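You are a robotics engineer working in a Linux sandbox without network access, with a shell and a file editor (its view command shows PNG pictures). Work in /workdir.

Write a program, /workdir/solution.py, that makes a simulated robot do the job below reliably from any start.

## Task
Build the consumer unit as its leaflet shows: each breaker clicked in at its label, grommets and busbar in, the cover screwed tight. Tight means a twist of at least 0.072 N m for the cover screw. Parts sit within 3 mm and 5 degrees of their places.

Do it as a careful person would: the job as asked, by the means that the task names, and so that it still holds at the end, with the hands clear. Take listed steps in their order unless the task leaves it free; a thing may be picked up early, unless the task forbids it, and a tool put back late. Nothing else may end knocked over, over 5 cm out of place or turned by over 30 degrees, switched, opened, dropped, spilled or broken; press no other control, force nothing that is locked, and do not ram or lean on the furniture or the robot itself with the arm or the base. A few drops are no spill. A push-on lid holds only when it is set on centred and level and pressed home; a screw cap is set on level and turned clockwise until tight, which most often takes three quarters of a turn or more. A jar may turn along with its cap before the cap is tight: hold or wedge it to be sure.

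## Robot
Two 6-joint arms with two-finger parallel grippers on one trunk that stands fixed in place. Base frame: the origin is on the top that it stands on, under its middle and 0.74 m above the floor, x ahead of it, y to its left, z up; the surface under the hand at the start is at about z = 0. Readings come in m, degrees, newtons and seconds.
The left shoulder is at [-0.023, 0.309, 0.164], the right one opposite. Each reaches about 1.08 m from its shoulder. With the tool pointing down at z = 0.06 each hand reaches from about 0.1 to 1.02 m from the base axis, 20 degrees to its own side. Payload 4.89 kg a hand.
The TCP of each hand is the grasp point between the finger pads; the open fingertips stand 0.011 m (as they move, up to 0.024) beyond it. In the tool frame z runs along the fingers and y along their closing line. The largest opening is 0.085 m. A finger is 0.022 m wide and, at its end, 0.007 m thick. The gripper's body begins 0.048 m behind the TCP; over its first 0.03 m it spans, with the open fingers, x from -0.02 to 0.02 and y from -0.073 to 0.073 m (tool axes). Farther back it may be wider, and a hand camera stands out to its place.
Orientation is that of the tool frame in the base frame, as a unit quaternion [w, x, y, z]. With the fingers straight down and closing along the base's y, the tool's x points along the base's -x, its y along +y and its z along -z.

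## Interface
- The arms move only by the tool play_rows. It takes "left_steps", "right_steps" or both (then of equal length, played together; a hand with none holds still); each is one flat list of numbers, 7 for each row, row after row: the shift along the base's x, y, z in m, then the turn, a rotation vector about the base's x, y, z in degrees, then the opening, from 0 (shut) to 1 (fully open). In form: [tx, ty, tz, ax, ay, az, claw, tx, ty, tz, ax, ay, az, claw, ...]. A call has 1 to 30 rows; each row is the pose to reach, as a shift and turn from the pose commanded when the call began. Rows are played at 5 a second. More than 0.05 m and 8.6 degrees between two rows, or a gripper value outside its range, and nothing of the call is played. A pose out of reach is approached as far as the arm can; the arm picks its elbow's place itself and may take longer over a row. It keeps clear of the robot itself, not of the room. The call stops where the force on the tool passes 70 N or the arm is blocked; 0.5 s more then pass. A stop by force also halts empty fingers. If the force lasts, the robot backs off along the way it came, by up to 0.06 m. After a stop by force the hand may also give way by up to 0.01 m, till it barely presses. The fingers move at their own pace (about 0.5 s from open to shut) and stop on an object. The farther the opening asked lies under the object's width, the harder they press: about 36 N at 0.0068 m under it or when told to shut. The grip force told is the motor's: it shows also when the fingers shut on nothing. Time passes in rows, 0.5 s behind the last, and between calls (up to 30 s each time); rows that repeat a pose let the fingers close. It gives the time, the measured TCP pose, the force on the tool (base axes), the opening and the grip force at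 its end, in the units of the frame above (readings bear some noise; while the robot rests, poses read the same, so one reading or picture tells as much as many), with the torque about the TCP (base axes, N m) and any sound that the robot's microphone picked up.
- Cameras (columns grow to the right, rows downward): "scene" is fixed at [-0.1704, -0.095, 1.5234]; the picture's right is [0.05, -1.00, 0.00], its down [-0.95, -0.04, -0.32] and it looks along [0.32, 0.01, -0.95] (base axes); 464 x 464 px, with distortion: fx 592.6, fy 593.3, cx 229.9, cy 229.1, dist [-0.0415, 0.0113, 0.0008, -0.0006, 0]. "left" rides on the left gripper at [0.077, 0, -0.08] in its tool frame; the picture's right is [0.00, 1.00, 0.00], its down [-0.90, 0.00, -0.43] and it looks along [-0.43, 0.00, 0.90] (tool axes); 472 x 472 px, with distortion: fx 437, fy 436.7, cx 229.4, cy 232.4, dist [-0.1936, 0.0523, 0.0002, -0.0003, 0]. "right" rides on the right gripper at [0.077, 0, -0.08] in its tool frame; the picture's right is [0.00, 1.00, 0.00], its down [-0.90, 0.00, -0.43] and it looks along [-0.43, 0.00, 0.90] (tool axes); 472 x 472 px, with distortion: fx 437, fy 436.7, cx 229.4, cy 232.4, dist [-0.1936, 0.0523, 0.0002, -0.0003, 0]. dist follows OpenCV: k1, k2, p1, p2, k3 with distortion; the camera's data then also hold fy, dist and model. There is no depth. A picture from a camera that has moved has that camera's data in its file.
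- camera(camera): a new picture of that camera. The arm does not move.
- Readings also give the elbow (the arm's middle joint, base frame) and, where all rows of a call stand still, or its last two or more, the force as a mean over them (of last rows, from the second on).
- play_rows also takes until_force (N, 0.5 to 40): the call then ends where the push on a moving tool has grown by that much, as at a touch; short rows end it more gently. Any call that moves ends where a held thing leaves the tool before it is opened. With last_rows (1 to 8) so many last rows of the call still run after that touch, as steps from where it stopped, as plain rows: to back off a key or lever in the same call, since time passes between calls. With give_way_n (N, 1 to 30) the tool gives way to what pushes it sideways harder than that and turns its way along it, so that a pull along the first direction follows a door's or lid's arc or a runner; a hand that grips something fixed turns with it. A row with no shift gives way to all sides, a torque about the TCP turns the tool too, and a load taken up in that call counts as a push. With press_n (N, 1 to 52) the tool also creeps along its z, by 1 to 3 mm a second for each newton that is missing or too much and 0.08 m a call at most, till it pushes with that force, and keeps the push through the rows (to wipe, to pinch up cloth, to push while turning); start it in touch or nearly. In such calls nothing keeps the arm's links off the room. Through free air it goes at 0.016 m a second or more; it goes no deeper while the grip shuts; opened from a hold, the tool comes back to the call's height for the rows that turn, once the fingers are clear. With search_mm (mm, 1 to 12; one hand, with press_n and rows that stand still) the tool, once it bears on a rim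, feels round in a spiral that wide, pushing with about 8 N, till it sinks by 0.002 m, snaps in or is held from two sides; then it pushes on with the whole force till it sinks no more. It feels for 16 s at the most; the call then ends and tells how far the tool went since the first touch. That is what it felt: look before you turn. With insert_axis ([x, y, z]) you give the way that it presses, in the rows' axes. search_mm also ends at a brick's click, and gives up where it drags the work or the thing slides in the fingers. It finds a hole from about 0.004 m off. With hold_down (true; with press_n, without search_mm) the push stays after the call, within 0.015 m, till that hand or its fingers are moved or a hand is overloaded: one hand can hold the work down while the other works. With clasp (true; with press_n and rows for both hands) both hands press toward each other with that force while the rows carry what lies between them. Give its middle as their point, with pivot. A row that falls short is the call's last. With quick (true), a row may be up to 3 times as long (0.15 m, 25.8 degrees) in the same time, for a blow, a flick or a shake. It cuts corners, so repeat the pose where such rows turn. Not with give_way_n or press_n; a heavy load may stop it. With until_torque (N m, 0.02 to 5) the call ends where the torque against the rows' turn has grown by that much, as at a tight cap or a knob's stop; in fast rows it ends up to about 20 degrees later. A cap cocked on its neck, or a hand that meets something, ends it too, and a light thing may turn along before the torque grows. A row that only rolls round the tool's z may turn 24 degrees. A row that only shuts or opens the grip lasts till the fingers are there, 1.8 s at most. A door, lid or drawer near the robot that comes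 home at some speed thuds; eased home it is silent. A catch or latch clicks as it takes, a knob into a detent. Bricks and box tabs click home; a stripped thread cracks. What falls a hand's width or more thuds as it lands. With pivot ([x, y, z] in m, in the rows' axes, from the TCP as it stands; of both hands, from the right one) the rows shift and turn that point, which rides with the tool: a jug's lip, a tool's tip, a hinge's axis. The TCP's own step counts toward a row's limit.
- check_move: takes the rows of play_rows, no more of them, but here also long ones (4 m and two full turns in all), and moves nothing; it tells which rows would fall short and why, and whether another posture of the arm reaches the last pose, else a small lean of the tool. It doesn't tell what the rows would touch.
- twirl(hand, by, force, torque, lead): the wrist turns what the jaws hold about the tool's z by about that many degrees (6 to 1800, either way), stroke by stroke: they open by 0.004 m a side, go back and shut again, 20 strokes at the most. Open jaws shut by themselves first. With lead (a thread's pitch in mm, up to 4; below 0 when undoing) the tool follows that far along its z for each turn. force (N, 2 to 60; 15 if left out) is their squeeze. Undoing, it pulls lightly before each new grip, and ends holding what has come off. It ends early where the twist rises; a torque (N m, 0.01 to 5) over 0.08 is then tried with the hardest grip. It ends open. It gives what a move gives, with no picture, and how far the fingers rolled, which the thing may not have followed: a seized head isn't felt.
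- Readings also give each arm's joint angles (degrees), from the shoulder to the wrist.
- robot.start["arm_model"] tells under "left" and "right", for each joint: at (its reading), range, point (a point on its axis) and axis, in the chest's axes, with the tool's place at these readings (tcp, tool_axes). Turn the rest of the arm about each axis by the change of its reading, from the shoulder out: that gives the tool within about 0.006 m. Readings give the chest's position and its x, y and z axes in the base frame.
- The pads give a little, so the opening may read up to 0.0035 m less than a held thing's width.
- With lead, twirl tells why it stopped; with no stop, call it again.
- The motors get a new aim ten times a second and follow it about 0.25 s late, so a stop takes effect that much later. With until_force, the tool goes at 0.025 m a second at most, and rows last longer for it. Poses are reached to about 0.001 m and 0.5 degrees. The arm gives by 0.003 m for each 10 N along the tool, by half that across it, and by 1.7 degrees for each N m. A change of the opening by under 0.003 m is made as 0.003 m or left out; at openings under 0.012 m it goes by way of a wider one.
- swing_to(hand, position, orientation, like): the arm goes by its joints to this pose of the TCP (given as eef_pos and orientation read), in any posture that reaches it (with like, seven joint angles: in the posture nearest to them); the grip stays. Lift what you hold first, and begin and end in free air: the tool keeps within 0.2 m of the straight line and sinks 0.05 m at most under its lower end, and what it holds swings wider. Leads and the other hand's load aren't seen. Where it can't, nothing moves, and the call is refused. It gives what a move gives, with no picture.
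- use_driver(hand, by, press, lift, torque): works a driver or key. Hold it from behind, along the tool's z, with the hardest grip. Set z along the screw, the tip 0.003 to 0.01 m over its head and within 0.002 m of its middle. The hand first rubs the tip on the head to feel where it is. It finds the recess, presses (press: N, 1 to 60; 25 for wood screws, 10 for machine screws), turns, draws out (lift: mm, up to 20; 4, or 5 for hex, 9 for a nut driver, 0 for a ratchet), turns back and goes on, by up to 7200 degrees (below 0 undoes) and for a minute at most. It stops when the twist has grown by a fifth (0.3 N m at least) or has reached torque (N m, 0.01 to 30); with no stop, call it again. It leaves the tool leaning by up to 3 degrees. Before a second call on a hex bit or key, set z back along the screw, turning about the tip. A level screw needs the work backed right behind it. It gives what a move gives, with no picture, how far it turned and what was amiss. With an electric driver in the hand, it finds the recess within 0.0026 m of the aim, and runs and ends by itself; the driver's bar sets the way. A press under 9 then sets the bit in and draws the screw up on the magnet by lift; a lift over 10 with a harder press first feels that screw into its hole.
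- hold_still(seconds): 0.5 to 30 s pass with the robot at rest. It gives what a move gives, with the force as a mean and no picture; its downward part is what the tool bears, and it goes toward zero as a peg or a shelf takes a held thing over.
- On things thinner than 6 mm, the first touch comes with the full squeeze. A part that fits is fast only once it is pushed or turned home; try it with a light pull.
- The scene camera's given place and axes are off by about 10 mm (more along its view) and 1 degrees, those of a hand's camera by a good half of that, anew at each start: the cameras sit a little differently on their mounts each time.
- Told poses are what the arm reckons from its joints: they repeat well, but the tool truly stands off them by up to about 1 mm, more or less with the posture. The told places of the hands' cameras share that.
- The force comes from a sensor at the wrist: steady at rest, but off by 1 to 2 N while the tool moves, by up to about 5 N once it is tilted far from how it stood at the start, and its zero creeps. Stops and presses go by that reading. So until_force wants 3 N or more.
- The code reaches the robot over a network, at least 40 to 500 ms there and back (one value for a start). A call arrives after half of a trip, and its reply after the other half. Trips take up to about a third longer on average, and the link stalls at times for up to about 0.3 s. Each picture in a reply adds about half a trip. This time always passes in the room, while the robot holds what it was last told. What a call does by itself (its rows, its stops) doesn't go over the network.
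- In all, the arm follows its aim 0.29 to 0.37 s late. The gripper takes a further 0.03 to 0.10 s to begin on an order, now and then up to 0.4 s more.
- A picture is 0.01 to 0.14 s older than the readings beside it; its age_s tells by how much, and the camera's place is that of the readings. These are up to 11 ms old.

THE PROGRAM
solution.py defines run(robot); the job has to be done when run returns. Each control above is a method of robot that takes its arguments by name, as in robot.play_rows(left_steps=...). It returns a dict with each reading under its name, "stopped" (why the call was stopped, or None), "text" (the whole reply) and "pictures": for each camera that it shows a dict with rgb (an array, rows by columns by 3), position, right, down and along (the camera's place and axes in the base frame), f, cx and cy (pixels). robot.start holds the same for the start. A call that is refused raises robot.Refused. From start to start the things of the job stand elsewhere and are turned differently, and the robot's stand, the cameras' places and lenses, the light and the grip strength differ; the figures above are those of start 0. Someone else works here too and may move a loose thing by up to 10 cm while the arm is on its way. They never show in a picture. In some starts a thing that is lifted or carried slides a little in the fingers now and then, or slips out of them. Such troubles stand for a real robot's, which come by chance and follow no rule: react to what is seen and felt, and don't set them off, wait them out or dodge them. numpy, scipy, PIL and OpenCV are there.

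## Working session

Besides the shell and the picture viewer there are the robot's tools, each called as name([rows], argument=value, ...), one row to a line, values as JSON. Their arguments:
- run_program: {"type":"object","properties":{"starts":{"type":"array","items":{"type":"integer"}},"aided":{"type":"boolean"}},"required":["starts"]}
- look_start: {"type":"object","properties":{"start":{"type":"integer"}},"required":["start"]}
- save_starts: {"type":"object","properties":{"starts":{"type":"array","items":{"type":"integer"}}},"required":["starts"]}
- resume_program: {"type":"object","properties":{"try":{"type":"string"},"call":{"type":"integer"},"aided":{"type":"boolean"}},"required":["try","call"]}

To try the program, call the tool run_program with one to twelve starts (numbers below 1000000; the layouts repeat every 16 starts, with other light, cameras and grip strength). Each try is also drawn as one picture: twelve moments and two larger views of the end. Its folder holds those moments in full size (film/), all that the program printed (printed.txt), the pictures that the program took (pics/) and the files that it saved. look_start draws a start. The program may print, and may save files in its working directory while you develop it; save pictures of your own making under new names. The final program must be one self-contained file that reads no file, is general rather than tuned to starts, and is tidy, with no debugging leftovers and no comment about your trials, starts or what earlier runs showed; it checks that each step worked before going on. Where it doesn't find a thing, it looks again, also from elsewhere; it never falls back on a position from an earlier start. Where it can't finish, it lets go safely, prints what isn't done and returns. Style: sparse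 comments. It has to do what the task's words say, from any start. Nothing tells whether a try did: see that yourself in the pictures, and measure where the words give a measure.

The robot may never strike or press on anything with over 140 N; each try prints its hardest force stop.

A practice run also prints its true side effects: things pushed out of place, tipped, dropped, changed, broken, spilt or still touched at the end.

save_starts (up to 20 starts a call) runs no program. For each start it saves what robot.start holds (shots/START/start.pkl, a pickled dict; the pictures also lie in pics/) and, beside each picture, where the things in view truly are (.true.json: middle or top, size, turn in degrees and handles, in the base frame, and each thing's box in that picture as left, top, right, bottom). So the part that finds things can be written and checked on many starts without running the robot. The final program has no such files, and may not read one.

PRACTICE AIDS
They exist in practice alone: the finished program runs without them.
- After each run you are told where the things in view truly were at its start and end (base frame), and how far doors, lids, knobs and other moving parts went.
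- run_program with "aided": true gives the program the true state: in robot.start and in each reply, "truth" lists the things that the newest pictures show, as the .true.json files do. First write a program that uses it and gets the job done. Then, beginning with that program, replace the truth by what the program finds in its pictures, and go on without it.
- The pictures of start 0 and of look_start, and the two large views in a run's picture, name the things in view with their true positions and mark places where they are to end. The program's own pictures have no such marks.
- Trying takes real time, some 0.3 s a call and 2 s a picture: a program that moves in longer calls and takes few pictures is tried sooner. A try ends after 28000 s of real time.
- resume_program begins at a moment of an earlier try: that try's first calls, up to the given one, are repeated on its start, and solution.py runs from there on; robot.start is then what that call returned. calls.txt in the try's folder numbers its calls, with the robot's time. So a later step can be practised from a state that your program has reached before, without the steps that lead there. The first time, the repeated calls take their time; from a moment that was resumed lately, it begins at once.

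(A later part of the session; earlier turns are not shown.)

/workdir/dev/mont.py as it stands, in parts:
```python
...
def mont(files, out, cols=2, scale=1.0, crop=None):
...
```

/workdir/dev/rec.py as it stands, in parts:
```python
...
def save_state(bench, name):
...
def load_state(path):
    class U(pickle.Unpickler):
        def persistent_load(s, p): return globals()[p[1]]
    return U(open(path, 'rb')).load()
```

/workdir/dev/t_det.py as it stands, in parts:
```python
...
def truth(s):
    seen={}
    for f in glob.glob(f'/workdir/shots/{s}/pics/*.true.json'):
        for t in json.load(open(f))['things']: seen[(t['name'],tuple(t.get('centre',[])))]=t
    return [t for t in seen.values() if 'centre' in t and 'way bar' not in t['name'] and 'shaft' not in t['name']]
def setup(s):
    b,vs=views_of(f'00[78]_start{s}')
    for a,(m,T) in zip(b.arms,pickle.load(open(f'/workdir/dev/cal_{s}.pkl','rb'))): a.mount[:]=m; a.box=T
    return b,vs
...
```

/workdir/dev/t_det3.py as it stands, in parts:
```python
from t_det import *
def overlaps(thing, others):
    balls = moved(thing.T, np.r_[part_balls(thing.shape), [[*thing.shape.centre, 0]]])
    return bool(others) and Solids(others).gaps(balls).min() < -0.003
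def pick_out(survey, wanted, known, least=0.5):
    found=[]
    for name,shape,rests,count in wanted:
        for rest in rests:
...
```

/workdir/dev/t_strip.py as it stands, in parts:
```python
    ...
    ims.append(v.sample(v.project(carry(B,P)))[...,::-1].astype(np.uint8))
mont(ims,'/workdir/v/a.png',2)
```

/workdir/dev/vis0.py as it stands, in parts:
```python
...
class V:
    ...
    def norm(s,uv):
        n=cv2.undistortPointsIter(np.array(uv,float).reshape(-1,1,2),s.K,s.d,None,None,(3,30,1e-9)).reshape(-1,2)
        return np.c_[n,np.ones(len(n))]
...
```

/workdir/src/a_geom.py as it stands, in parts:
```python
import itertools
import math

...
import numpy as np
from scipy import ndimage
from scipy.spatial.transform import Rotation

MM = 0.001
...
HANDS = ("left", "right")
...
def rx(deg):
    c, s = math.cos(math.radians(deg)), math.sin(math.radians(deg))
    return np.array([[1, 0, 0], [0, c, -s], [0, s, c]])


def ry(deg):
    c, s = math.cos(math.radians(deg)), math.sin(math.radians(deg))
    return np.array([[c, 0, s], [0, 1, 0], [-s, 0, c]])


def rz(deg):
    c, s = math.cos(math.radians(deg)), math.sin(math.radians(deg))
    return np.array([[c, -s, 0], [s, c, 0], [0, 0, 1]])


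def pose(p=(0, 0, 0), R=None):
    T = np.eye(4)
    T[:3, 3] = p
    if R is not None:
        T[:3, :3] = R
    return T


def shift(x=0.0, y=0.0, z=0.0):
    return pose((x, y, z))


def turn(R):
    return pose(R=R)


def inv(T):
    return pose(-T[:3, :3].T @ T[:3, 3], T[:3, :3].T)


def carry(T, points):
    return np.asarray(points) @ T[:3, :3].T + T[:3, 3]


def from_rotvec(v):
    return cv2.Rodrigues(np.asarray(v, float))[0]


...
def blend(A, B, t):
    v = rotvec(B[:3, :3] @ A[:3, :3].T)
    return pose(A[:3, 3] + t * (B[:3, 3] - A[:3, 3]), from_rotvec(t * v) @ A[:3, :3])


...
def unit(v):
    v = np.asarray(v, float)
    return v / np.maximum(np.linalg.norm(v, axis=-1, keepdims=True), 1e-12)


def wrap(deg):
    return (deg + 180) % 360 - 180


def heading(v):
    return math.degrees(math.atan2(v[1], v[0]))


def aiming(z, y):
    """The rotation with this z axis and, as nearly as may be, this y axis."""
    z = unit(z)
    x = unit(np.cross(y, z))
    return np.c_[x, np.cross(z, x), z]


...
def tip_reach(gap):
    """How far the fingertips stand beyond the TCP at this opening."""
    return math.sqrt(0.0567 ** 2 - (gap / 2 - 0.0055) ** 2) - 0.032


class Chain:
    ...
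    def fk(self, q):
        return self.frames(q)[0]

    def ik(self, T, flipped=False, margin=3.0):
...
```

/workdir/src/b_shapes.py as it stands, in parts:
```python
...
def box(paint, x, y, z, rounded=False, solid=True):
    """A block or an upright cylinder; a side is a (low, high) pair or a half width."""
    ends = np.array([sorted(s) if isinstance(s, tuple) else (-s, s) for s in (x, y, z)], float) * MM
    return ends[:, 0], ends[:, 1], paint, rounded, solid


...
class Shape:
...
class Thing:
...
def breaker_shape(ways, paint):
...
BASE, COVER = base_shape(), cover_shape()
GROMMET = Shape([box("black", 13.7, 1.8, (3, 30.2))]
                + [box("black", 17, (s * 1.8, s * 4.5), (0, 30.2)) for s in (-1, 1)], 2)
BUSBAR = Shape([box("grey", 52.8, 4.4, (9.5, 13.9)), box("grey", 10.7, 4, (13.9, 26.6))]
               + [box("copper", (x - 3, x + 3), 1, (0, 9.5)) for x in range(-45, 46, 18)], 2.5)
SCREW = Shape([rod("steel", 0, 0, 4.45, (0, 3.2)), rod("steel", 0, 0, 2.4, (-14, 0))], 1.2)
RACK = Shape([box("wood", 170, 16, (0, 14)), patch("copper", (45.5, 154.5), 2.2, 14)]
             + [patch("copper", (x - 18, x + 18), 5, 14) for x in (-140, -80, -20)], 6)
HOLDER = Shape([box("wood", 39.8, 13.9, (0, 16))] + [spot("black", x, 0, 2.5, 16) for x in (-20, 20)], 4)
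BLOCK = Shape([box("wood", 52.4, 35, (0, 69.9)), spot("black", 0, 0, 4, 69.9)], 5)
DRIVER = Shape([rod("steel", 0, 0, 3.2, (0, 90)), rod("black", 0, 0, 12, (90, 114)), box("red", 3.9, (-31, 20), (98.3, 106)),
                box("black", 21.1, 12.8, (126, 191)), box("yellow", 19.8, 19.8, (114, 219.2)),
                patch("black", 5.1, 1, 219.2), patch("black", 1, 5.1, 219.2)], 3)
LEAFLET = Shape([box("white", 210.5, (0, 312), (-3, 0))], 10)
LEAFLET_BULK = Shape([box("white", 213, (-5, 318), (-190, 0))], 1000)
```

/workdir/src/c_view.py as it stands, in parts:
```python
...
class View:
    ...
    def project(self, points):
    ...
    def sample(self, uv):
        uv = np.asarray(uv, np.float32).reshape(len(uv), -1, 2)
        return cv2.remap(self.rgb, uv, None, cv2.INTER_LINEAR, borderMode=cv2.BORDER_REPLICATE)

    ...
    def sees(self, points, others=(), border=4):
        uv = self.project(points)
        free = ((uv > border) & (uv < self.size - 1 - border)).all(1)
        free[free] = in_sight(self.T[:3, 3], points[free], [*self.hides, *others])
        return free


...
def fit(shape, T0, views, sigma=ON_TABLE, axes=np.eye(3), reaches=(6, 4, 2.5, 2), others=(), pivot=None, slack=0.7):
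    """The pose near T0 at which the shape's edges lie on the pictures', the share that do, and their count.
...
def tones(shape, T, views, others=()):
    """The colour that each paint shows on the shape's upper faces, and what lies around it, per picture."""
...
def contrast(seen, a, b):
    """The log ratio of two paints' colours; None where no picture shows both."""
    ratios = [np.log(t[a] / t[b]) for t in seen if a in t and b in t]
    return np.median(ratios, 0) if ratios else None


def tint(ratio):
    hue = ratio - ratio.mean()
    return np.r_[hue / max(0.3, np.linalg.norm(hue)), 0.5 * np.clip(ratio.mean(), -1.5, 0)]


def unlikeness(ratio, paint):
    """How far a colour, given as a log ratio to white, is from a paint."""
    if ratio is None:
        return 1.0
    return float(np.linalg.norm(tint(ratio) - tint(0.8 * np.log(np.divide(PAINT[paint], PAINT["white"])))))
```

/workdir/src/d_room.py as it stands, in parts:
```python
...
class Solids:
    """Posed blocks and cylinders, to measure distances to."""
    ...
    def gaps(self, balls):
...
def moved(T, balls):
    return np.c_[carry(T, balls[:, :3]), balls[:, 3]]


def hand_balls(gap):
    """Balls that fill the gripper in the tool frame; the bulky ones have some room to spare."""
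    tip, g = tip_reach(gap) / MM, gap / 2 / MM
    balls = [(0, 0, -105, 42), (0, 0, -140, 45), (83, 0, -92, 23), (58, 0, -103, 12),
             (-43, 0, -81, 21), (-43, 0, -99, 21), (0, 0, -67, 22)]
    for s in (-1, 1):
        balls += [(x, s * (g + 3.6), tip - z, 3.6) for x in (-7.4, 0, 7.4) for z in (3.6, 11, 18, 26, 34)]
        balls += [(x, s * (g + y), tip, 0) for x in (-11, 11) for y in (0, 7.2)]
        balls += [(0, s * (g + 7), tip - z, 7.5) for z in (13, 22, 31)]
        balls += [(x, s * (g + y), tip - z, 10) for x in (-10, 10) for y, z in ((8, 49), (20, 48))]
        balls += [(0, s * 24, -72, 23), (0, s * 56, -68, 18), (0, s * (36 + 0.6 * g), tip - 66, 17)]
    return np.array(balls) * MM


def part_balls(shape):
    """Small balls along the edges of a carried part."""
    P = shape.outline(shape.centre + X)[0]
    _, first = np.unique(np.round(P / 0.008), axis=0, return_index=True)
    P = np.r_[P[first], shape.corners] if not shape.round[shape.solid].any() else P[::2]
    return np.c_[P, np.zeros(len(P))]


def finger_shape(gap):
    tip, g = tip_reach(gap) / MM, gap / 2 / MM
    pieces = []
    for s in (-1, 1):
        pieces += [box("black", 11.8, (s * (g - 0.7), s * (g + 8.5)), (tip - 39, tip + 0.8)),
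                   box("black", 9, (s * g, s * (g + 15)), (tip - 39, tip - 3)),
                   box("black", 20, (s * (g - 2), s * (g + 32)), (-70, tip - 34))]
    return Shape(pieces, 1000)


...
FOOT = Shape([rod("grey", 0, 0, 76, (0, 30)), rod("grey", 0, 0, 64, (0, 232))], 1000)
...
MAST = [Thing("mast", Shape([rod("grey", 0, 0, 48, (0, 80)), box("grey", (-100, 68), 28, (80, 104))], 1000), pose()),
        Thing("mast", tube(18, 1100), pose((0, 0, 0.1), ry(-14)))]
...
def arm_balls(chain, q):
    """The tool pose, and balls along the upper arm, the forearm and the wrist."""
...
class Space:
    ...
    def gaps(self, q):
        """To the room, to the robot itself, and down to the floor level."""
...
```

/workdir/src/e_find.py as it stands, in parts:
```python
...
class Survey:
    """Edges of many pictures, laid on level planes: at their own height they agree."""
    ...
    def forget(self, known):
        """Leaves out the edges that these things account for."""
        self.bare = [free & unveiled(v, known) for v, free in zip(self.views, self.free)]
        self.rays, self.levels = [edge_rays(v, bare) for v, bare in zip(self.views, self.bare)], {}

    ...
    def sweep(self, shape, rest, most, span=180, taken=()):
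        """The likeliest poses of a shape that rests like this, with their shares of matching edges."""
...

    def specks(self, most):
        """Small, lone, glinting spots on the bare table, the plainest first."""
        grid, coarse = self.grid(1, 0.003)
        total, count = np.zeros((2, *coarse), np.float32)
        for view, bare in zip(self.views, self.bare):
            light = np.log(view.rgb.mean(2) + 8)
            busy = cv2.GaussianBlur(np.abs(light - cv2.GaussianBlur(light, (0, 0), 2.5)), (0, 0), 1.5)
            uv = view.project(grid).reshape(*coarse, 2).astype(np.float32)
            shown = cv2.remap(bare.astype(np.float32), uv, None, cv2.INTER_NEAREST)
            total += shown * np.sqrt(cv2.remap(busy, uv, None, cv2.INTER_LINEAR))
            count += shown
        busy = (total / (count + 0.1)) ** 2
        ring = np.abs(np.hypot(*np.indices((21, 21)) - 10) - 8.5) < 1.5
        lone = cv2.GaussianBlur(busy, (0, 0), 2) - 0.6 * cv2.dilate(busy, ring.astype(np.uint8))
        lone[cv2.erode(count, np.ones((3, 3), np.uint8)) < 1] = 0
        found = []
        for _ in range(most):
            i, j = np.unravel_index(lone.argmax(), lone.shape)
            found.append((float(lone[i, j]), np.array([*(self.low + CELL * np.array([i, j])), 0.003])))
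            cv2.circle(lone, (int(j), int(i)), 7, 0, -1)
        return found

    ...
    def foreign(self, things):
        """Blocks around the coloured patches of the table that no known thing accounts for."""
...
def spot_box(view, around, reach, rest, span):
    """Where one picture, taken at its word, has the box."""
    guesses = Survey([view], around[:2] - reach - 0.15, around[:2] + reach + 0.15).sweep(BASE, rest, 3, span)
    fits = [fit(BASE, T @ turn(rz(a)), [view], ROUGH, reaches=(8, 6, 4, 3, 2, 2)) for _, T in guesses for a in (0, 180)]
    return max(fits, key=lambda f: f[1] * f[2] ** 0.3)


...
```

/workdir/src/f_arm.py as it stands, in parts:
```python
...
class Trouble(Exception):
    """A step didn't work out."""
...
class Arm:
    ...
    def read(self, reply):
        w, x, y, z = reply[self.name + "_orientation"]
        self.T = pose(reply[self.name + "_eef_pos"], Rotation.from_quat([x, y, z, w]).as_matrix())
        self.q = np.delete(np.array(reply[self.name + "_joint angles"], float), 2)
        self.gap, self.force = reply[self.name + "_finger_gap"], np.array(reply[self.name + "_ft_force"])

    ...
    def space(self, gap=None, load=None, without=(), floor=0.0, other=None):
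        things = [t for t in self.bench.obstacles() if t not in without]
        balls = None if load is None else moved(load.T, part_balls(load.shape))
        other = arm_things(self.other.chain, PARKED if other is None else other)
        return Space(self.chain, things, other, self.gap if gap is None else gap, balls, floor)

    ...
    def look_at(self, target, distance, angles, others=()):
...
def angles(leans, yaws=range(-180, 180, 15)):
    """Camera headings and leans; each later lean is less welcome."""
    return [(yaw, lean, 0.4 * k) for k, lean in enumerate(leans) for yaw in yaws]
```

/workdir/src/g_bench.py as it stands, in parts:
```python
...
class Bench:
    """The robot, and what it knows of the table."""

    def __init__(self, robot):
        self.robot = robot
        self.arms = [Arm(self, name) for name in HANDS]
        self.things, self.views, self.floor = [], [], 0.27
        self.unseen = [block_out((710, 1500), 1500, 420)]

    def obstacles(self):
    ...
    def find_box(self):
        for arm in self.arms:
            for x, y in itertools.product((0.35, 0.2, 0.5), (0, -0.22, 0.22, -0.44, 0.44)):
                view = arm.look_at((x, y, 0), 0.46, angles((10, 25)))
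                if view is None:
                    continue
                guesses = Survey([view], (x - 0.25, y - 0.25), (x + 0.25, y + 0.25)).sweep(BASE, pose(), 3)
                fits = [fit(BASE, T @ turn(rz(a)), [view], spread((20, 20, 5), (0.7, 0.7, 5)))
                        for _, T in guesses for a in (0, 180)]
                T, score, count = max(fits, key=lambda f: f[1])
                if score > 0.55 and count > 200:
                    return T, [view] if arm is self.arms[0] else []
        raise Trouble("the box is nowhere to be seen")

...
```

```bash
cd /workdir && python3 - <<'E'
s=open('src/c_view.py').read()
s=s.replace("tint(0.8 * np.log","tint(0.6 * np.log")
open('src/c_view.py','w').write(s)
s=open('src/a_geom.py').read()
s=s.replace("from scipy import ndimage\n","from scipy import ndimage\nfrom scipy.optimize import linear_sum_assignment\n")
open('src/a_geom.py','w').write(s)
s=open('src/d_room.py').read()
s=s.replace('''def finger_shape(gap):''','''def overlaps(thing, others):
    balls = moved(thing.T, np.r_[part_balls(thing.shape), [[*thing.shape.centre, 0]]])
    return bool(others) and Solids(others).gaps(balls).min() < -0.003


def finger_shape(gap):''')
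open('src/d_room.py','w').write(s)
s=open('src/e_find.py').read()
s=s.replace('''    def specks(self, most):''','''    def pick_out(self, wanted, known, least=0.55, hints=()):
        """The things that show best; wanted holds (name, shape, rests, how many), hints (name, pose)."""
        found, things = [], []
        for name, shape, rests, count in wanted:
            guesses = [T for rest in rests for _, T in self.sweep(shape, rest, count + 2, taken=known)]
            for T in guesses + [T for hinted, T in hints if hinted == name]:
                T, score, seen = fit(shape, T, self.views, reaches=(5, 3, 2, 2), others=known)
                found.append((score * (seen > 25), count, Thing(name, shape, T)))
        for score, count, thing in sorted(found, key=lambda f: -f[0]):
            if score > least and sum(t.name == thing.name for t in things) < count and not overlaps(thing, things):
                things.append(thing)
        return things

    def specks(self, most):''')
open('src/e_find.py','w').write(s)
E
cat > src/f_parts.py <<'E'


# ---------------------------------------------------------------- the parts and the ways to hold them

HALF_TURN = turn(rz(180))
RAIL_Z, SLOT_Y, SLOT_Z, NOTCH_Y, NOTCH_Z, RIM_Z, LID_Z = np.array([17.2, -35, 53.2, 73.45, 51, 82, 84.6]) * MM
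NOTCHES, HOLES = np.array([-60, 0, 60]) * MM, np.array([-104, 104]) * MM
BREAKERS = {"red": ("main switch", 2), "black": ("earth leakage breaker", 2), "purple": ("oven breaker", 1),
            "yellow": ("hob breaker", 1), "blue": ("socket breaker", 1), "orange": ("fan breaker", 1),
            "green": ("lighting breaker", 1), "white": ("blanking piece", 1)}


def resting(shape, R):
    return pose((0, 0, -(shape.corners @ R[2]).min()), R)


class Grip:
    """The TCP's pose on a part, the width that it holds, and the opening that it comes and goes with."""

    def __init__(self, T, width, opening, lean):
        self.T, self.width, self.opening, self.lean = T, width, opening, lean


def grips(across, width, spares, tips):
    """tips holds (the middle of the fingertips in mm, the hand's lean about the closing line)."""
    found = []
    for (tip, lean), spare, side in itertools.product(tips, spares, (1, -1)):
        R = aiming(from_rotvec(math.radians(lean) * across) @ -Z, side * across)
        T = pose(np.array(tip) * MM - tip_reach(width * MM - 0.002) * R[:, 2], R)
        found.append(Grip(T, width * MM, (width + 2 * spare) * MM, abs(lean)))
    return found


def leaning(leans, low):
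    """Fingertips that lean both ways about y, with their lower corner at this height."""
    return [((0, 0, low + 11 * math.sin(math.radians(a))), s * a) for a in leans for s in (-1, 1)]


class Kind:
    def __init__(self, plain, rests, holds):
        self.plain, self.rests, self.grips = plain, rests, holds


def breaker_kind(ways):
    plain = breaker_shape(ways, None)
    upright = [((3.5 * s if ways == 1 else 0, 0, 49), 0) for s in ((1, -1) if ways == 1 else (1,))]
    return Kind(plain, [resting(plain, R) for R in (rz(0), ry(90), rx(90))],
                grips(Y, 44.2, (9, 5), upright + leaning((25, 45, 60), 48.5)))


KINDS = {
    1: breaker_kind(1), 2: breaker_kind(2),
    "grommet": Kind(GROMMET, [pose(), resting(GROMMET, rx(90))],
                    grips(Y, 9, (8, 4), [((0, 0, 13), 0)] + leaning((25, 45), 10))),
    "busbar": Kind(BUSBAR, [pose(), resting(BUSBAR, rx(90))],
                   grips(X, 21.4, (7,), [((0, 3 * s, 16), 0) for s in (-1, 1)]
                         + [((0, s * y, z), -s * a) for y, z, a in ((3.5, 18, 20), (5.4, 15.6, 35)) for s in (-1, 1)])),
    "cover": Kind(COVER, [shift(z=0.006)], grips(Y, 11, (5,), [((x, 36.95, 7), 0) for x in (0, -15, 15)])),
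    "screw": Kind(SCREW, [pose((0, 0, 0.0041), ry(79.5))], []),
}


class Part(Thing):
    """goal is its pose in the box's frame; a part that is alike when turned round has a twin there."""

    def __init__(self, name, kind, shape, T, twins=True):
        super().__init__(name, shape, T)
        self.kind, self.twins, self.goal, self.done = KINDS[kind], twins, None, False
E
git mv -k src/f_arm.py src/g_arm.py 2>/dev/null || mv src/f_arm.py src/g_arm.py; rm src/g_bench.py
cat > src/h_bench.py <<'E'


# ---------------------------------------------------------------- what is on the table

def block_out(x, y, height):
    return Thing("unseen", Shape([box("grey", x, y, (0, height))], 10000), pose())


def lever_looks(thing, ways, views, others):
    """The colour at the lever's place, for both ways round that the breaker may stand."""
    shape = breaker_shape(ways, "red")
    return [contrast(tones(shape, T, views, others), "red", "white") for T in (thing.T, thing.T @ HALF_TURN)]


def best_way_round(shape, T, views, others):
    fits = [fit(shape, place, views, reaches=(3, 2), others=others) for place in (T, T @ HALF_TURN)]
    return max(fits, key=lambda f: f[1])[0]


class Bench:
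    """The robot, and what it knows of the table."""

    def __init__(self, robot):
        self.robot = robot
        self.arms = [Arm(self, name) for name in HANDS]
        self.things, self.views, self.floor = [], [], 0.27
        self.unseen = [block_out((710, 1500), 1500, 420)]
        self.stands = [MAST[0]] + [Thing("foot", FOOT, pose(arm.chain.base)) for arm in self.arms]

    def obstacles(self):
        return self.things + self.unseen

    def named(self, name):
        return [t for t in self.things if t.name == name]

    def besides(self, *things):
        return [t for t in self.things if t not in things]

    def find_box(self):
        for arm in self.arms:
            for x, y in itertools.product((0.35, 0.2, 0.5), (0, -0.22, 0.22, -0.44, 0.44)):
                view = arm.look_at((x, y, 0), 0.46, angles((10, 25)))
                if view is not None:
                    T, score, count = spot_box(view, np.array([x, y]), 0.1, pose(), 180)
                    if score > 0.6 and count > 200:
                        return T
        raise Trouble("the box is nowhere to be seen")

    def calibrate(self, arm, T):
        views, side = [], np.sign(arm.chain.base[1])
        for sights in (((110, 25), (45, 45), (0, 5), (-45, 45), (-110, 25)), ((80, 15), (20, 30), (-20, 30), (-80, 15))):
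            for yaw, lean in sights:
                views.append(arm.look_at(T[:3, 3] + 0.04 * Z, 0.36, angles((lean, 25), side * yaw + np.array([-20, 0, 20]))))
            views = [v for v in views if v]
            arm.box, score = calibrate(arm.mount, T, views)
            if score > 0.55:
                return views
        raise Trouble(f"the {arm.name} camera's pictures of the box don't agree")

    def survey(self):
        T = self.find_box()
        middle = T[:3, 3] * [1, 1, 0]
        self.area = (-0.06, middle[1] - 0.58), (0.67, middle[1] + 0.62)
        spots = [middle + [x, y, 0] for k, y in enumerate(np.linspace(-0.42, 0.42, 7))
                 for x in ((-0.22, 0.05), (0.05, -0.22))[k % 2]]
        for arm, own in zip(self.arms, (spots[6:], spots[:6][::-1])):
            self.views += self.calibrate(arm, T)
            self.views += [v for v in (arm.look_at(p, 0.41, angles((0, 15, 30))) for p in own) if v]
            T = arm.box
        self.box = Thing("box", BASE, blend(self.arms[0].box, self.arms[1].box, 0.5))
        self.things = [self.box]
        self.take_stock()
        self.unseen += [block_out(1500, (y / MM, y / MM + s * 1000), 200) for (_, y), s in zip(self.area, (-1, 1))]
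        self.floor = 0.1

    def take_stock(self):
        survey = Survey(self.views, *self.area)

        def add(*wanted, **options):
            found = survey.pick_out(wanted, self.things + self.stands, **options)
            self.things += found
            return found

        add(("cover", COVER, KINDS["cover"].rests, 1), least=0.65)
        add(("rack", RACK, [pose()], 1), least=0.65)
        add(("holder", HOLDER, [pose()], 1), least=0.65)
        survey.forget(self.things)
        for leaflet in add(("leaflet", LEAFLET, [pose((0, 0, 0.005), rx(55))], 1)):
            leaflet.shape = LEAFLET_BULK
        for block in add(("block", BLOCK, [pose()], 1)):
            T = best_way_round(DRIVER, block.T @ shift(z=0.006), self.views, self.things)
            self.things.append(Thing("driver", DRIVER, T))
        survey.forget(self.named("leaflet") + self.named("driver"))
        add((1, KINDS[1].plain, KINDS[1].rests[:1], 6), (2, KINDS[2].plain, KINDS[2].rests[:2], 2), least=0.58)
        self.things += survey.foreign(self.things + self.stands)
        survey.forget(self.things)
        add(("grommet", GROMMET, [pose()], 3), ("busbar", BUSBAR, KINDS["busbar"].rests, 1), hints=self.slots(), least=0.53)
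        survey.forget(self.things)
        self.specks = [p for _, p in survey.specks(8)]
        self.name_breakers()
        self.things = [Part(t.name, t.name, t.shape, t.T, t.name != "cover") if t.name in KINDS else t for t in self.things]
        for cover in self.named("cover"):
            cover.T = best_way_round(COVER, cover.T, self.views, self.besides(cover))

    def slots(self):
        """Where grommets and busbar may stand in their rack."""
        places = [("grommet", shift(x, 0, 0.008)) for x in (-0.14, -0.08, -0.02)] + [("busbar", shift(0.1, 0, 0.0075))]
        return [(name, T @ place) for rack in self.named("rack") for T in (rack.T, rack.T @ HALF_TURN) for name, place in places]

    def name_breakers(self):
        for ways in (1, 2):
            found, paints = self.named(ways), [p for p in BREAKERS if BREAKERS[p][1] == ways]
            looks = [lever_looks(t, ways, self.views, self.besides(t)) for t in found]
            costs = [[(max if p == "white" else min)(unlikeness(r, p) for r in two) for p in paints] for two in looks]
            for i, k in zip(*linear_sum_assignment(np.reshape(costs, (-1, len(paints))))):
                paint = paints[k]
                shape = breaker_shape(ways, None if paint == "white" else paint)
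                T = best_way_round(shape, found[i].T, self.views, self.besides(found[i]))
                self.things[self.things.index(found[i])] = Part(BREAKERS[paint][0], ways, shape, T, paint == "white")

    def read_labels(self):
        """The middle of each breaker's place along the rail, by the colours of the label strip."""
        paints, ways, costs = [p for p in BREAKERS for _ in range(BREAKERS[p][1])], np.arange(-81, 82, 18) * MM, []
        for x in ways:
            P = carry(self.box.T, [(x, 0.072, 0.044), (x, 0.072, 0.0505)])
            facing = [v for v in self.views if unit(v.T[:3, 3] - P[0]) @ self.box.T[:3, 1] < -0.3 and v.sees(P, [self.box]).all()]
            if not facing:
                raise Trouble("the labels can't be read")
            ratio = np.median([np.log(np.divide(*(v.sample(v.project(P))[:, 0] + 1))) for v in facing], 0)
            costs.append([unlikeness(ratio, p) for p in paints])
        labels = np.array(paints)[linear_sum_assignment(costs)[1]]
        return {BREAKERS[p][0]: ways[labels == p].mean() for p in BREAKERS}
E
cat > dev/t_inv.py <<'E'
from t_det import *
N={}
for s in map(int,sys.argv[1:]):
    b,vs=setup(s); t=time.time(); y0=b.arms[0].box[1,3]; b.views=vs; b.area=(-0.06,y0-0.58),(0.67,y0+0.62)
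    b.box=Thing('box',BASE,blend(b.arms[0].box,b.arms[1].box,.5)); b.things=[b.box]; b.take_stock(); L=b.read_labels()
    b.unseen += [block_out(1500, (y / MM, y / MM + s_ * 1000), 200) for (_, y), s_ in zip(b.area, (-1, 1))]; b.floor=0.1
    o=[]
    for k in truth(s):
        if 'screw' in k['name']: continue
        p=min(b.things,key=lambda q:np.linalg.norm(k['centre']-(q.middle if q.name!='leaflet' else carry(q.T,LEAFLET.centre))))
        d=np.linalg.norm((k['centre']-(p.middle if p.name!='leaflet' else carry(p.T,LEAFLET.centre))))
        dy=wrap(heading(p.T[:3,0])-k['yaw']) if k['tilt']<10 else 0
        if getattr(p,'twins',0): dy=wrap(2*dy)/2
        if p.name not in k['name'] or d>(0.003 if p.name!='leaflet' else .015) or abs(dy)>3: o.append(f"{k['name']}~{p.name} {d*1000:.0f} {dy:.0f}")
    print(s,len([t for t in b.things if isinstance(t,Part)]),len([t for t in b.things if t.name!='foreign']),o,list(np.round(np.array(list(L.values()))*1000))==[-72,-36,-9,9,27,45,63,81],'%.0f s'%(time.time()-t),flush=True)
    b.views=[]; b.labels=L; b.robot.n=s; os.chdir('/workdir/dev'); save_state(b,'inv')
E
cd dev; export OMP_NUM_THREADS=1 OPENBLAS_NUM_THREADS=1; (python3 t_inv.py 0 1 2 3 4 5 6 7 > o1 2>&1 & python3 t_inv.py 8 9 10 11 12 13 14 15 > o2 2>&1; wait); cat o1 o2
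```

```text
0 13 19 [] True 45 s
1 13 19 ['consumer unit cover~cover 4 -0'] True 43 s
2 13 19 [] True 56 s
3 13 19 ['comb busbar~busbar 4 0', 'main switch~main switch 3 0', 'oven breaker~oven breaker 3 1'] True 58 s
4 13 19 [] True 57 s
5 13 19 [] True 53 s
6 13 19 [] True 45 s
7 13 19 [] True 57 s
8 13 19 [] True 46 s
9 13 19 [] True 48 s
10 13 19 [] True 59 s
11 13 19 ['comb busbar~busbar 3 1', 'main switch~main switch 3 0'] True 52 s
12 13 19 [] True 54 s
13 13 19 [] True 55 s
14 13 19 [] True 45 s
15 13 19 ['consumer unit cover~cover 3 0'] True 54 s
```

```bash
cd /workdir && sed -i 's/leaning((25, 45, 60), 48.5)/leaning((25, 45, 60, 90), 48.5)/' src/f_parts.py && cat > src/i_plan.py <<'E'


# ---------------------------------------------------------------- choosing a hand and a grip

CARRY_Z = 0.112


def approach(tool):
    """The pose from which the hand comes in along its fingers."""
    return tool @ shift(z=-max(0.08, (0.13 - tool[2, 3]) / max(-tool[2, 2], 0.5)))


def hoist(shape, T):
    """The upward shift that takes a part clear of all that stands on the table."""
    return shift(z=max(0.025, CARRY_Z - carry(T, shape.corners)[:, 2].min()))


class Move:
    def __init__(self, cost, arm, grip, target, final):
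        self.cost, self.arm, self.grip, self.target, self.final = cost, arm, grip, target, final


class Planner:
    def __init__(self, bench, part, without=()):
        self.bench, self.part, self.without, self.spaces = bench, part, [part, *without], {}

    def cost(self, arm, grip, T, least=0.002):
        """How awkward it is to take or leave the part at T like this; infinite where it can't be done."""
        tool = T @ grip.T
        if tool[2, 2] > -0.12 or moved(tool, hand_balls(grip.width - 0.002))[:, 2].min() < 0.0003:
            return np.inf
        way = [arm.chain.ik(P, margin=7) for P in (tool, shift(z=0.025) @ tool, hoist(self.part.shape, T) @ tool, approach(tool))]
        if any(q is None or q[2] < 18 or not 14 < q[4] < 166 for q in way) or np.ptp(way, axis=0).max() > 45:
            return np.inf
        if (arm, grip.opening) not in self.spaces:
            self.spaces[arm, grip.opening] = arm.space(grip.opening, without=self.without)
        room = np.inf
        for q in way:
            gaps = self.spaces[arm, grip.opening].gaps(q)
            if gaps[0] < least or gaps[1] < 0.002 or gaps[2] < 0:
                return np.inf
            room = min(room, gaps[0], gaps[1] + 0.003)
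        return max(0, 1 - room / 0.01) + grip.cost + max(0, 40 - way[0][2]) / 40 + 0.3 * np.linalg.norm(tool[:3, 3] - arm.chain.base)

    def options(self, T, holds, least=0.002):
        costs = [(self.cost(arm, grip, T, least), arm, grip) for arm, grip in holds]
        return [c for c in costs if c[0] < np.inf]

    def endings(self):
        """The ways to put the part in its place."""
        part, holds = self.part, list(itertools.product(self.bench.arms, self.part.kind.grips))
        goals = [part.goal, part.goal @ HALF_TURN][:1 + part.twins]
        return [Move(cost + grip.lean / 20, arm, grip, goal, True) for goal in goals
                for cost, arm, grip in self.options(self.bench.box.T @ goal, [h for h in holds if h[1].final], 0.0005)]

    def spots(self, rest):
        """Free places on the table, the handiest first."""
        bench, shape = self.bench, self.part.shape
        (_, low), (_, high) = bench.area
        points = np.array(list(itertools.product(np.arange(0.12, 0.56, 0.02), np.arange(low + 0.12, high - 0.12, 0.02), [0.004])))
        solids = Solids([t for t in bench.obstacles() + bench.stands if t is not self.part])
        free = solids.gaps(np.c_[points, np.zeros(len(points))])
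        way = np.linalg.norm(points - self.part.middle, axis=1) + np.linalg.norm(points - bench.box.middle, axis=1)
        rest, tried = pose(-carry(rest, shape.centre) * [1, 1, 0]) @ rest, []
        for k in np.argsort(0.15 * way - np.minimum(free, 0.09)):
            if free[k] > 0.02 and all(np.linalg.norm(points[k] - p) > 0.035 for p in tried):
                tried.append(points[k])
                places = [pose(points[k] * [1, 1, 0], rz(yaw)) @ rest for yaw in range(0, 360, 30)]
                yield [T for T in places if solids.gaps(moved(T, part_balls(shape))).min() > 0.012]

    def next_move(self):
        """Straight to the part's place if one grip will do, else to a place from which it will."""
        part, endings = self.part, self.endings()
        starts = self.options(part.T, itertools.product(self.bench.arms, part.kind.grips))
        direct = [Move(cost + end.cost, arm, grip, end.target, True)
                  for cost, arm, grip in starts for end in endings if end.arm is arm and end.grip is grip]
        if direct:
            return min(direct, key=lambda m: m.cost)
        starts = sorted(starts, key=lambda s: s[0])
        onward = list({(end.arm, end.grip): 0 for end in endings})
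        lying = pose((0, 0, part.T[2, 3]), part.T[:3, :3])
        for rest, holds in ((part.kind.rests[0], onward), (lying, None)):
            able = [s for s in starts if (rest @ s[2].T)[2, 2] < -0.12][:10]
            for places in itertools.islice(self.spots(rest), 25 if able else 0):
                moves = [Move(first + cost + math.acos(-max(-1, (T @ grip.T)[2, 2])), arm, grip, T, False)
                         for T in places if holds is None or any(self.cost(*h, T, 0.006) < np.inf for h in holds)
                         for first, arm, grip in able for cost in [self.cost(arm, grip, T, 0.005)] if cost < np.inf]
                if moves:
                    return min(moves, key=lambda m: m.cost)
        return None
E
python3 - <<'E'
s=open('/workdir/src/f_parts.py').read()
a=s.index('class Grip'); b=s.index('class Part(')
s=s[:a]+'''class Grip:
    """The TCP's pose on a part, the width that it holds, and the opening that it comes and goes with."""

    def __init__(self, T, width, opening, lean, cost, final):
        self.T, self.width, self.opening, self.lean, self.cost, self.final = T, width, opening, lean, cost, final


def grips(across, width, spares, tips, final=False):
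    """tips holds (the middle of the fingertips in mm, the hand's lean about the closing line)."""
    found = []
    for (tip, lean), (k, spare), side in itertools.product(tips, enumerate(spares), (1, -1)):
        R = aiming(from_rotvec(math.radians(lean) * across) @ -Z, side * across)
        T = pose(np.array(tip) * MM - tip_reach(width * MM - 0.002) * R[:, 2], R)
        found.append(Grip(T, width * MM, (width + 2 * spare) * MM, abs(lean), 0.3 * k, final))
    return found


def leaning(leans, low):
    """Fingertips that lean both ways about y, with their lower corner at this height."""
    return [((0, 0, low + 11 * math.sin(math.radians(a))), s * a) for a in leans for s in (-1, 1)]


class Kind:
    def __init__(self, plain, rests, holds):
        self.plain, self.rests, self.grips = plain, rests, holds


def breaker_kind(ways):
    plain = breaker_shape(ways, None)
    upright = [((x, 0, 49), 0) for x in ((-4, 4) if ways == 1 else (0,))]
    return Kind(plain, [resting(plain, R) for R in (rz(0), ry(90), rx(90))],
                grips(Y, 44.2, (9, 5), upright, True) + grips(Y, 44.2, (9, 5), leaning((25, 45, 60, 90), 48.5)))


KINDS = {
    1: breaker_kind(1), 2: breaker_kind(2),
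    "grommet": Kind(GROMMET, [pose(), resting(GROMMET, rx(90))],
                    grips(Y, 9, (8, 4), [((0, 0, 13), 0)], True) + grips(Y, 9, (8, 4), leaning((25, 45), 10))),
    "busbar": Kind(BUSBAR, [pose(), resting(BUSBAR, rx(90))],
                   grips(X, 21.4, (7,), [((0, s * y, z), -s * a) for y, z, a in ((3, 16, 0), (3.5, 18, 20), (5.4, 15.6, 35))
                                         for s in (-1, 1)], True)),
    "cover": Kind(COVER, [shift(z=0.006)], grips(Y, 11, (5,), [((0, 36.95, 7), 0)], True)),
    "screw": Kind(SCREW, [pose((0, 0, 0.0041), ry(79.5))], []),
}


'''+s[b:]
open('/workdir/src/f_parts.py','w').write(s)
s=open('/workdir/src/d_room.py').read()
s=s.replace("def hand_balls(gap):","@functools.lru_cache(64)\ndef hand_balls(gap):").replace("def part_balls(shape):","@functools.lru_cache(64)\ndef part_balls(shape):")
open('/workdir/src/d_room.py','w').write(s)
s=open('/workdir/src/a_geom.py').read()
s=s.replace("import itertools\n","import functools\nimport itertools\n")
open('/workdir/src/a_geom.py','w').write(s)
E
cat > dev/t_plan.py <<'E'
from t_det import *
def fresh(s):
    b=load_state(f'/workdir/dev/state_inv_{s}.pkl')
    for t in b.things:
        if isinstance(t,Part): t.kind=KINDS[t.name] if t.name in KINDS else KINDS[1 if t.shape.bounds[1,0]<.01 else 2]
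    return b
def steps(b):
    L=b.labels; out=[]
    for g,x in zip(b.named('grommet'),NOTCHES): g.goal=shift(x,NOTCH_Y,NOTCH_Z); out.append(g)
    for n,x in L.items(): p=b.named(n)[0]; p.goal=shift(x,0,RAIL_Z); out.append(p)
    p=b.named('busbar')[0]; p.goal=shift(.018,SLOT_Y,SLOT_Z); out.append(p)
    p=b.named('cover')[0]; p.goal=shift(z=RIM_Z); out.append(p)
    return out
if __name__=='__main__':
  for s in map(int,sys.argv[1:]):
    b=fresh(s); t=time.time(); o=[]
    for p in steps(b):
        w=p.name[:4]
        for k in range(3):
            m=Planner(b,p).next_move()
            if m is None: w+=':NONE'; break
            w+=f':{m.arm.name[0]}{m.grip.lean or ""}'+(f'({m.cost:.1f})' if m.final and m.cost>2.5 else '')
            if m.final: break
            p.T=m.target
        p.T=b.box.T@p.goal; o.append(w)
    print(s,' '.join(o),'%.0f s'%(time.time()-t),flush=True)
E
cd dev; export OMP_NUM_THREADS=1 OPENBLAS_NUM_THREADS=1; (python3 t_plan.py 0 1 2 3 4 5 6 7 > o1 2>&1 & python3 t_plan.py 8 9 10 11 12 13 14 15 > o2 2>&1; wait); cat o1 o2
```

```text
0 grom:l grom:l grom:l25:l main:r90:r90:r90 eart:r45:r oven:l hob :r sock:r fan :r ligh:r blan:l busb:l20 cove:l 7 s
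1 grom:l25:l grom:l25:l grom:NONE main:NONE eart:l90:r45:l oven:r hob :r sock:r fan :r ligh:r blan:l busb:r cove:l 9 s
2 grom:r grom:l grom:l main:r60:r eart:r45:r oven:l hob :r sock:r fan :r ligh:r blan:l busb:l cove:l 6 s
3 grom:l grom:l grom:l main:NONE eart:NONE oven:r hob :r sock:r fan :r ligh:r blan:r busb:l20 cove:l 4 s
4 grom:l grom:l25:l grom:r main:r90:r90:r90 eart:r45:r oven:r hob :r sock:r fan :l ligh:r blan:l busb:r cove:l 8 s
5 grom:l25:r grom:l grom:l45:l main:r90:r90:r90 eart:l90:r45:l oven:r hob :r sock:r fan :r ligh:r blan:l busb:r cove:l 15 s
6 grom:r grom:r25:l grom:r45:l main:r90:r60:r eart:r90:r45:r oven:r hob :r sock:r fan :l ligh:r blan:l busb:r20 cove:l 10 s
7 grom:l grom:r grom:l main:r90:r90:r90 eart:r90:l60:r oven:r hob :r sock:r fan :l ligh:r blan:r busb:l cove:l 8 s
8 grom:r grom:l grom:l main:l60:l eart:r60:r oven:l hob :r sock:r fan :r ligh:r blan:l busb:NONE cove:l 6 s
9 grom:l grom:r grom:l25:l main:r60:r eart:l60:r oven:l hob :r sock:r fan :r ligh:r blan:l busb:NONE cove:l 6 s
10 grom:l grom:r grom:r25:l main:l90:r45:r eart:r oven:l hob :r sock:r fan :r ligh:r blan:l busb:r cove:l 6 s
11 grom:l grom:r grom:r main:r90:r90:r90 eart:r45:r oven:r hob :r sock:r fan :l ligh:r blan:l busb:r20 cove:l 7 s
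12 grom:r grom:l25:l grom:l main:r eart:l45:r oven:l hob :r sock:r fan :r ligh:r blan:r busb:r20 cove:l 7 s
13 grom:l grom:l grom:l main:NONE eart:l60:r oven:l hob :r sock:r fan :r ligh:r blan:l busb:r cove:l 5 s
14 grom:r25:r grom:r25:r grom:NONE main:r eart:NONE oven:r25:r hob :r sock:r fan :NONE ligh:r blan:r busb:r20 cove:r 5 s
15 grom:r25:l grom:l grom:l main:r eart:l45:r oven:l hob :r sock:l fan :r ligh:r blan:l busb:r cove:l 6 s
```

```bash
cd /workdir/dev; export OMP_NUM_THREADS=1 OPENBLAS_NUM_THREADS=1; cat > t_why.py <<'E'
from t_plan import *
def why(b,part,arm,grip,T):
    tool=T@grip.T
    if tool[2,2]>-0.12: return None
    if moved(tool,hand_balls(grip.width-0.002))[:,2].min()<0.0003: return 'table'
    way=[arm.chain.ik(P,margin=7) for P in (tool,shift(z=0.025)@tool,hoist(part.shape,T)@tool,approach(tool))]
    if any(q is None for q in way): return 'ik'+''.join('x' if q is None else '.' for q in way)
    if any(q[2]<18 or not 14<q[4]<166 for q in way): return 'sing'
    if np.ptp(way,axis=0).max()>45: return 'jump'
    sp=arm.space(grip.opening,without=[part]); g=np.array([sp.gaps(q) for q in way]).min(0)
    def dist(t):
        return min(Solids([t]).gaps(np.r_[moved(arm.chain.fk(q),sp.hand),*arm_balls(arm.chain,q)[1:]]).min() for q in way)
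    w=min([t for t in b.obstacles() if t is not part],key=dist)
    return f'{w.name[:5]}{g[0]*1000:.0f}'+(f' rob{g[1]*1000:.0f}' if g[1]<.005 else '')+(f' fl{g[2]*1000:.0f}' if g[2]<0 else '')
def explain(b,p,T=None):
    T=p.T if T is None else T
    print(' ',p.name,np.round(carry(T,p.shape.centre),2),'x',np.round(T[:3,0],1),'y',np.round(T[:3,1],1))
    for a in b.arms:
        print('    ',a.name,' | '.join(f'{g.lean}:{w}' for g in p.kind.grips if g.opening==min(h.opening for h in p.kind.grips) and (w:=why(b,p,a,g,T))))
def chart(b,title):
    im=np.full((330,480,3),60,np.uint8); px=lambda P:np.c_[240-(P[:,1]-b.box.T[1,3])*400,300-P[:,0]*400].astype(np.int32)
    for t in b.things+b.stands:
        for k in np.flatnonzero(t.shape.solid):
            C=np.array(list(itertools.product(*zip(t.shape.lo[k],t.shape.hi[k]))))
            if t.name=='leaflet': C=carry(inv(t.T),carry(t.T,LEAFLET.corners))
            c=tuple(map(int,t.shape.colour[k][::-1]))
            if t.shape.round[k] and t.name in('foot','mast'): cv2.circle(im,tuple(map(int,px(carry(t.T,t.shape.mid[k][None]))[0])),int(t.shape.half[k,0]*400),c,-1)
            else: cv2.fillConvexPoly(im,cv2.convexHull(px(carry(t.T,C))),c if t.name!='grommet' else (0,0,0))
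    cv2.putText(im,title,(5,20),0,.6,(255,255,255)); return im
if __name__=='__main__':
  ims=[]
  for spec in sys.argv[1:]:
    s,*ks=map(int,spec.split(',')); b=fresh(s); ims.append(chart(b,str(s))); print(s)
    for k,p in enumerate(steps(b)):
        if k in ks: explain(b,p)
        p.T=b.box.T@p.goal
  mont(ims,'/workdir/v/a.png',3)
E
python3 t_why.py 0,3 1,2,3 3,3,4 4,3 5,3 8,11 13,3 14,2,4,8 7,3
```

```text
0
  main switch [ 0.48 -0.41  0.02] x [-0.  0.  1.] y [-0.3  1.  -0. ]
     left 25:table | 25:ik...x | 45:ik...x | 45:ik...x | 60:ik..xx | 60:ik..xx | 90:ikxxxx | 90:ikxxxx
     right 25:table | 25:ikxxxx | 45:ikxxxx | 45:ikxxxx | 60:ikx... | 60:ikx... | 90:block25 | 90:block25
1
  grommet [0.18 0.25 0.01] x [ 0.5 -0.8 -0. ] y [0.8 0.5 0. ]
     left 0:ikxx.. | 0:ikxx.. | 25:ikxxxx | 25:ikxxxx | 25:rack-1 | 25:rack-1 | 45:ikxxxx | 45:ikxxxx | 45:rack-0 | 45:rack-0
     right 0:rack1 | 0:rack1 | 25:rack5 rob-56 | 25:rack5 rob-22 | 25:rack-1 | 25:rack-1 | 45:ik...x | 45:ik...x | 45:rack-0 | 45:rack-0
  main switch [ 0.23 -0.49  0.02] x [-0.  0.  1.] y [-0.7  0.7 -0. ]
     left 25:table | 25:ikxxxx | 45:ikxxxx | 45:ikxxxx | 60:ikxxxx | 60:ikxxxx | 90:ikxxxx | 90:ikxxxx
     right 25:table | 25:unsee-121 rob-83 | 45:ikxxxx | 45:ikxx.. | 60:ikxx.x | 60:ikxx.. | 90:ikxx.. | 90:ikxx..
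3
  main switch [ 0.23 -0.44  0.02] x [0. 0. 1.] y [-0.9 -0.3  0. ]
     left 25:table | 25:ikxxxx | 45:ikxxxx | 45:ikxxxx | 60:ikxxxx | 60:ikxxxx | 90:ikxxxx | 90:ik..x.
     right 25:table | 25:unsee-136 | 45:ikxxxx | 45:unsee-84 | 60:ikxxxx | 60:unsee-48 rob-3 | 90:ikxxxx | 90:ikxx..
  earth leakage breaker [ 0.14 -0.06  0.02] x [0. 0. 1.] y [ 1.   0.2 -0. ]
     left 25:table | 25:ikxxxx | 45:ik...x | 45:ik...x | 60:rack28 rob-28 | 60:rack28 rob-28 | 90:rack27 rob-4 | 90:rack27 rob-4
     right 25:table | 25:jump | 45:busba10 rob-28 | 45:busba12 rob-28 | 60:rack28 rob-28 | 60:rack28 rob-28 | 90:rack27 rob-4 | 90:rack27 rob-4
4
  main switch [ 0.35 -0.44  0.02] x [-0.  0.  1.] y [-1.   0.2 -0. ]
     left 25:table | 25:ikxxxx | 45:ikxxxx | 45:ikxxxx | 60:ikxxxx | 60:ikxxxx | 90:ikxxxx | 90:ikxxxx
     right 25:table | 25:unsee-122 | 45:unsee-86 | 45:unsee-69 | 60:unsee-55 | 60:unsee-27 | 90:unsee30 | 90:fan b30
5
  main switch [ 0.45 -0.41  0.02] x [-0.  0.  1.] y [ 1.  -0.1  0. ]
     left 25:table | 25:leafl-74 fl-22 | 45:drive-20 | 45:drive-20 | 60:drive-11 | 60:drive-11 | 90:ik..x. | 90:ik..x.
     right 25:table | 25:block-20 | 45:drive-20 | 45:drive-20 | 60:drive-11 | 60:drive-11 | 90:drive29 | 90:block46
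8
  busbar [0.14 0.06 0.  ] x [-0.3 -0.9  0. ] y [ 0. -0.  1.]
     left 20:table | 20:table | 35:jump | 35:jump
     right 20:table | 20:table | 35:unsee20 rob-61 | 35:unsee20 rob-61 fl-14
13
  main switch [ 0.28 -0.45  0.02] x [-0. -0.  1.] y [-1.   0.2 -0. ]
     left 25:table | 25:ikxxxx | 45:ikxxxx | 45:ikxxxx | 60:ikxxxx | 60:ikxxxx | 90:ikxxxx | 90:ikxxxx
     right 25:table | 25:unsee-123 rob-21 | 45:unsee-87 rob-10 | 45:unsee-72 rob-10 | 60:unsee-55 | 60:unsee-32 rob-2 | 90:ikxx.. | 90:ikxx..
14
  grommet [ 0.18 -0.11  0.02] x [-0.4 -0.9 -0. ] y [ 0.9 -0.4 -0. ]
     left 0:unsee-37 | 0:unsee-37 | 25:unsee-20 | 25:unsee-20 | 25:unsee-54 | 25:unsee-54 | 45:unsee-8 | 45:unsee-8 | 45:unsee-64 rob-22 | 45:unsee-64 rob-22
     right 0:rack-1 | 0:rack-1 | 25:rack-0 | 25:rack-0 | 25:ikxx.x | 25:ikxx.x | 45:ikxxxx | 45:rack0 | 45:ikxxxx | 45:ikxxxx
  earth leakage breaker [ 0.22 -0.38  0.02] x [0. 0. 1.] y [-0.4  0.9 -0. ]
     left 25:table | 25:ikxxxx | 45:ik...x | 45:ik...x | 60:sing | 60:sing | 90:unsee-49 rob-31 | 90:unsee-49 rob-1
     right 25:table | 25:ikxxxx | 45:ikxxx. | 45:ikxxx. | 60:ikxxxx | 60:ikxxxx | 90:ikxx.. | 90:ikxx..
  fan breaker [ 0.22 -0.47  0.04] x [-0. -1.  0.] y [ 1. -0. -0.]
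     left 0:ik..xx | 0:ik..xx | 0:ik..xx | 0:ik..xx | 25:unsee-44 | 25:unsee-44 | 25:ikxxxx | 25:ikxxxx | 45:unsee-40 | 45:unsee-40 | 45:ikxxxx | 45:ikxxxx | 60:unsee-38 | 60:unsee-38 | 60:ikxxxx | 60:ikxxxx
     right 0:ikx... | 0:ikx... | 0:ikx... | 0:ikx... | 25:ikxx.. | 25:ikxx.. | 25:blank42 rob-45 | 25:ikxxxx | 45:ikxx.. | 45:ikxx.. | 45:blank8 rob-29 | 45:ikxxxx | 60:ikxx.. | 60:ikxx.. | 60:blank-13 rob-28 | 60:ikxxxx
7
  main switch [ 0.44 -0.44  0.02] x [0. 0. 1.] y [ 0.8  0.5 -0. ]
     left 25:table | 25:ikxxxx | 45:socke-13 | 45:ikxxxx | 60:socke-4 | 60:ikxxxx | 90:ikxxxx | 90:ikxxxx
     right 25:table | 25:jump | 45:jump | 45:jump | 60:socke-4 | 60:socke-4 | 90:socke16 | 90:socke16
```

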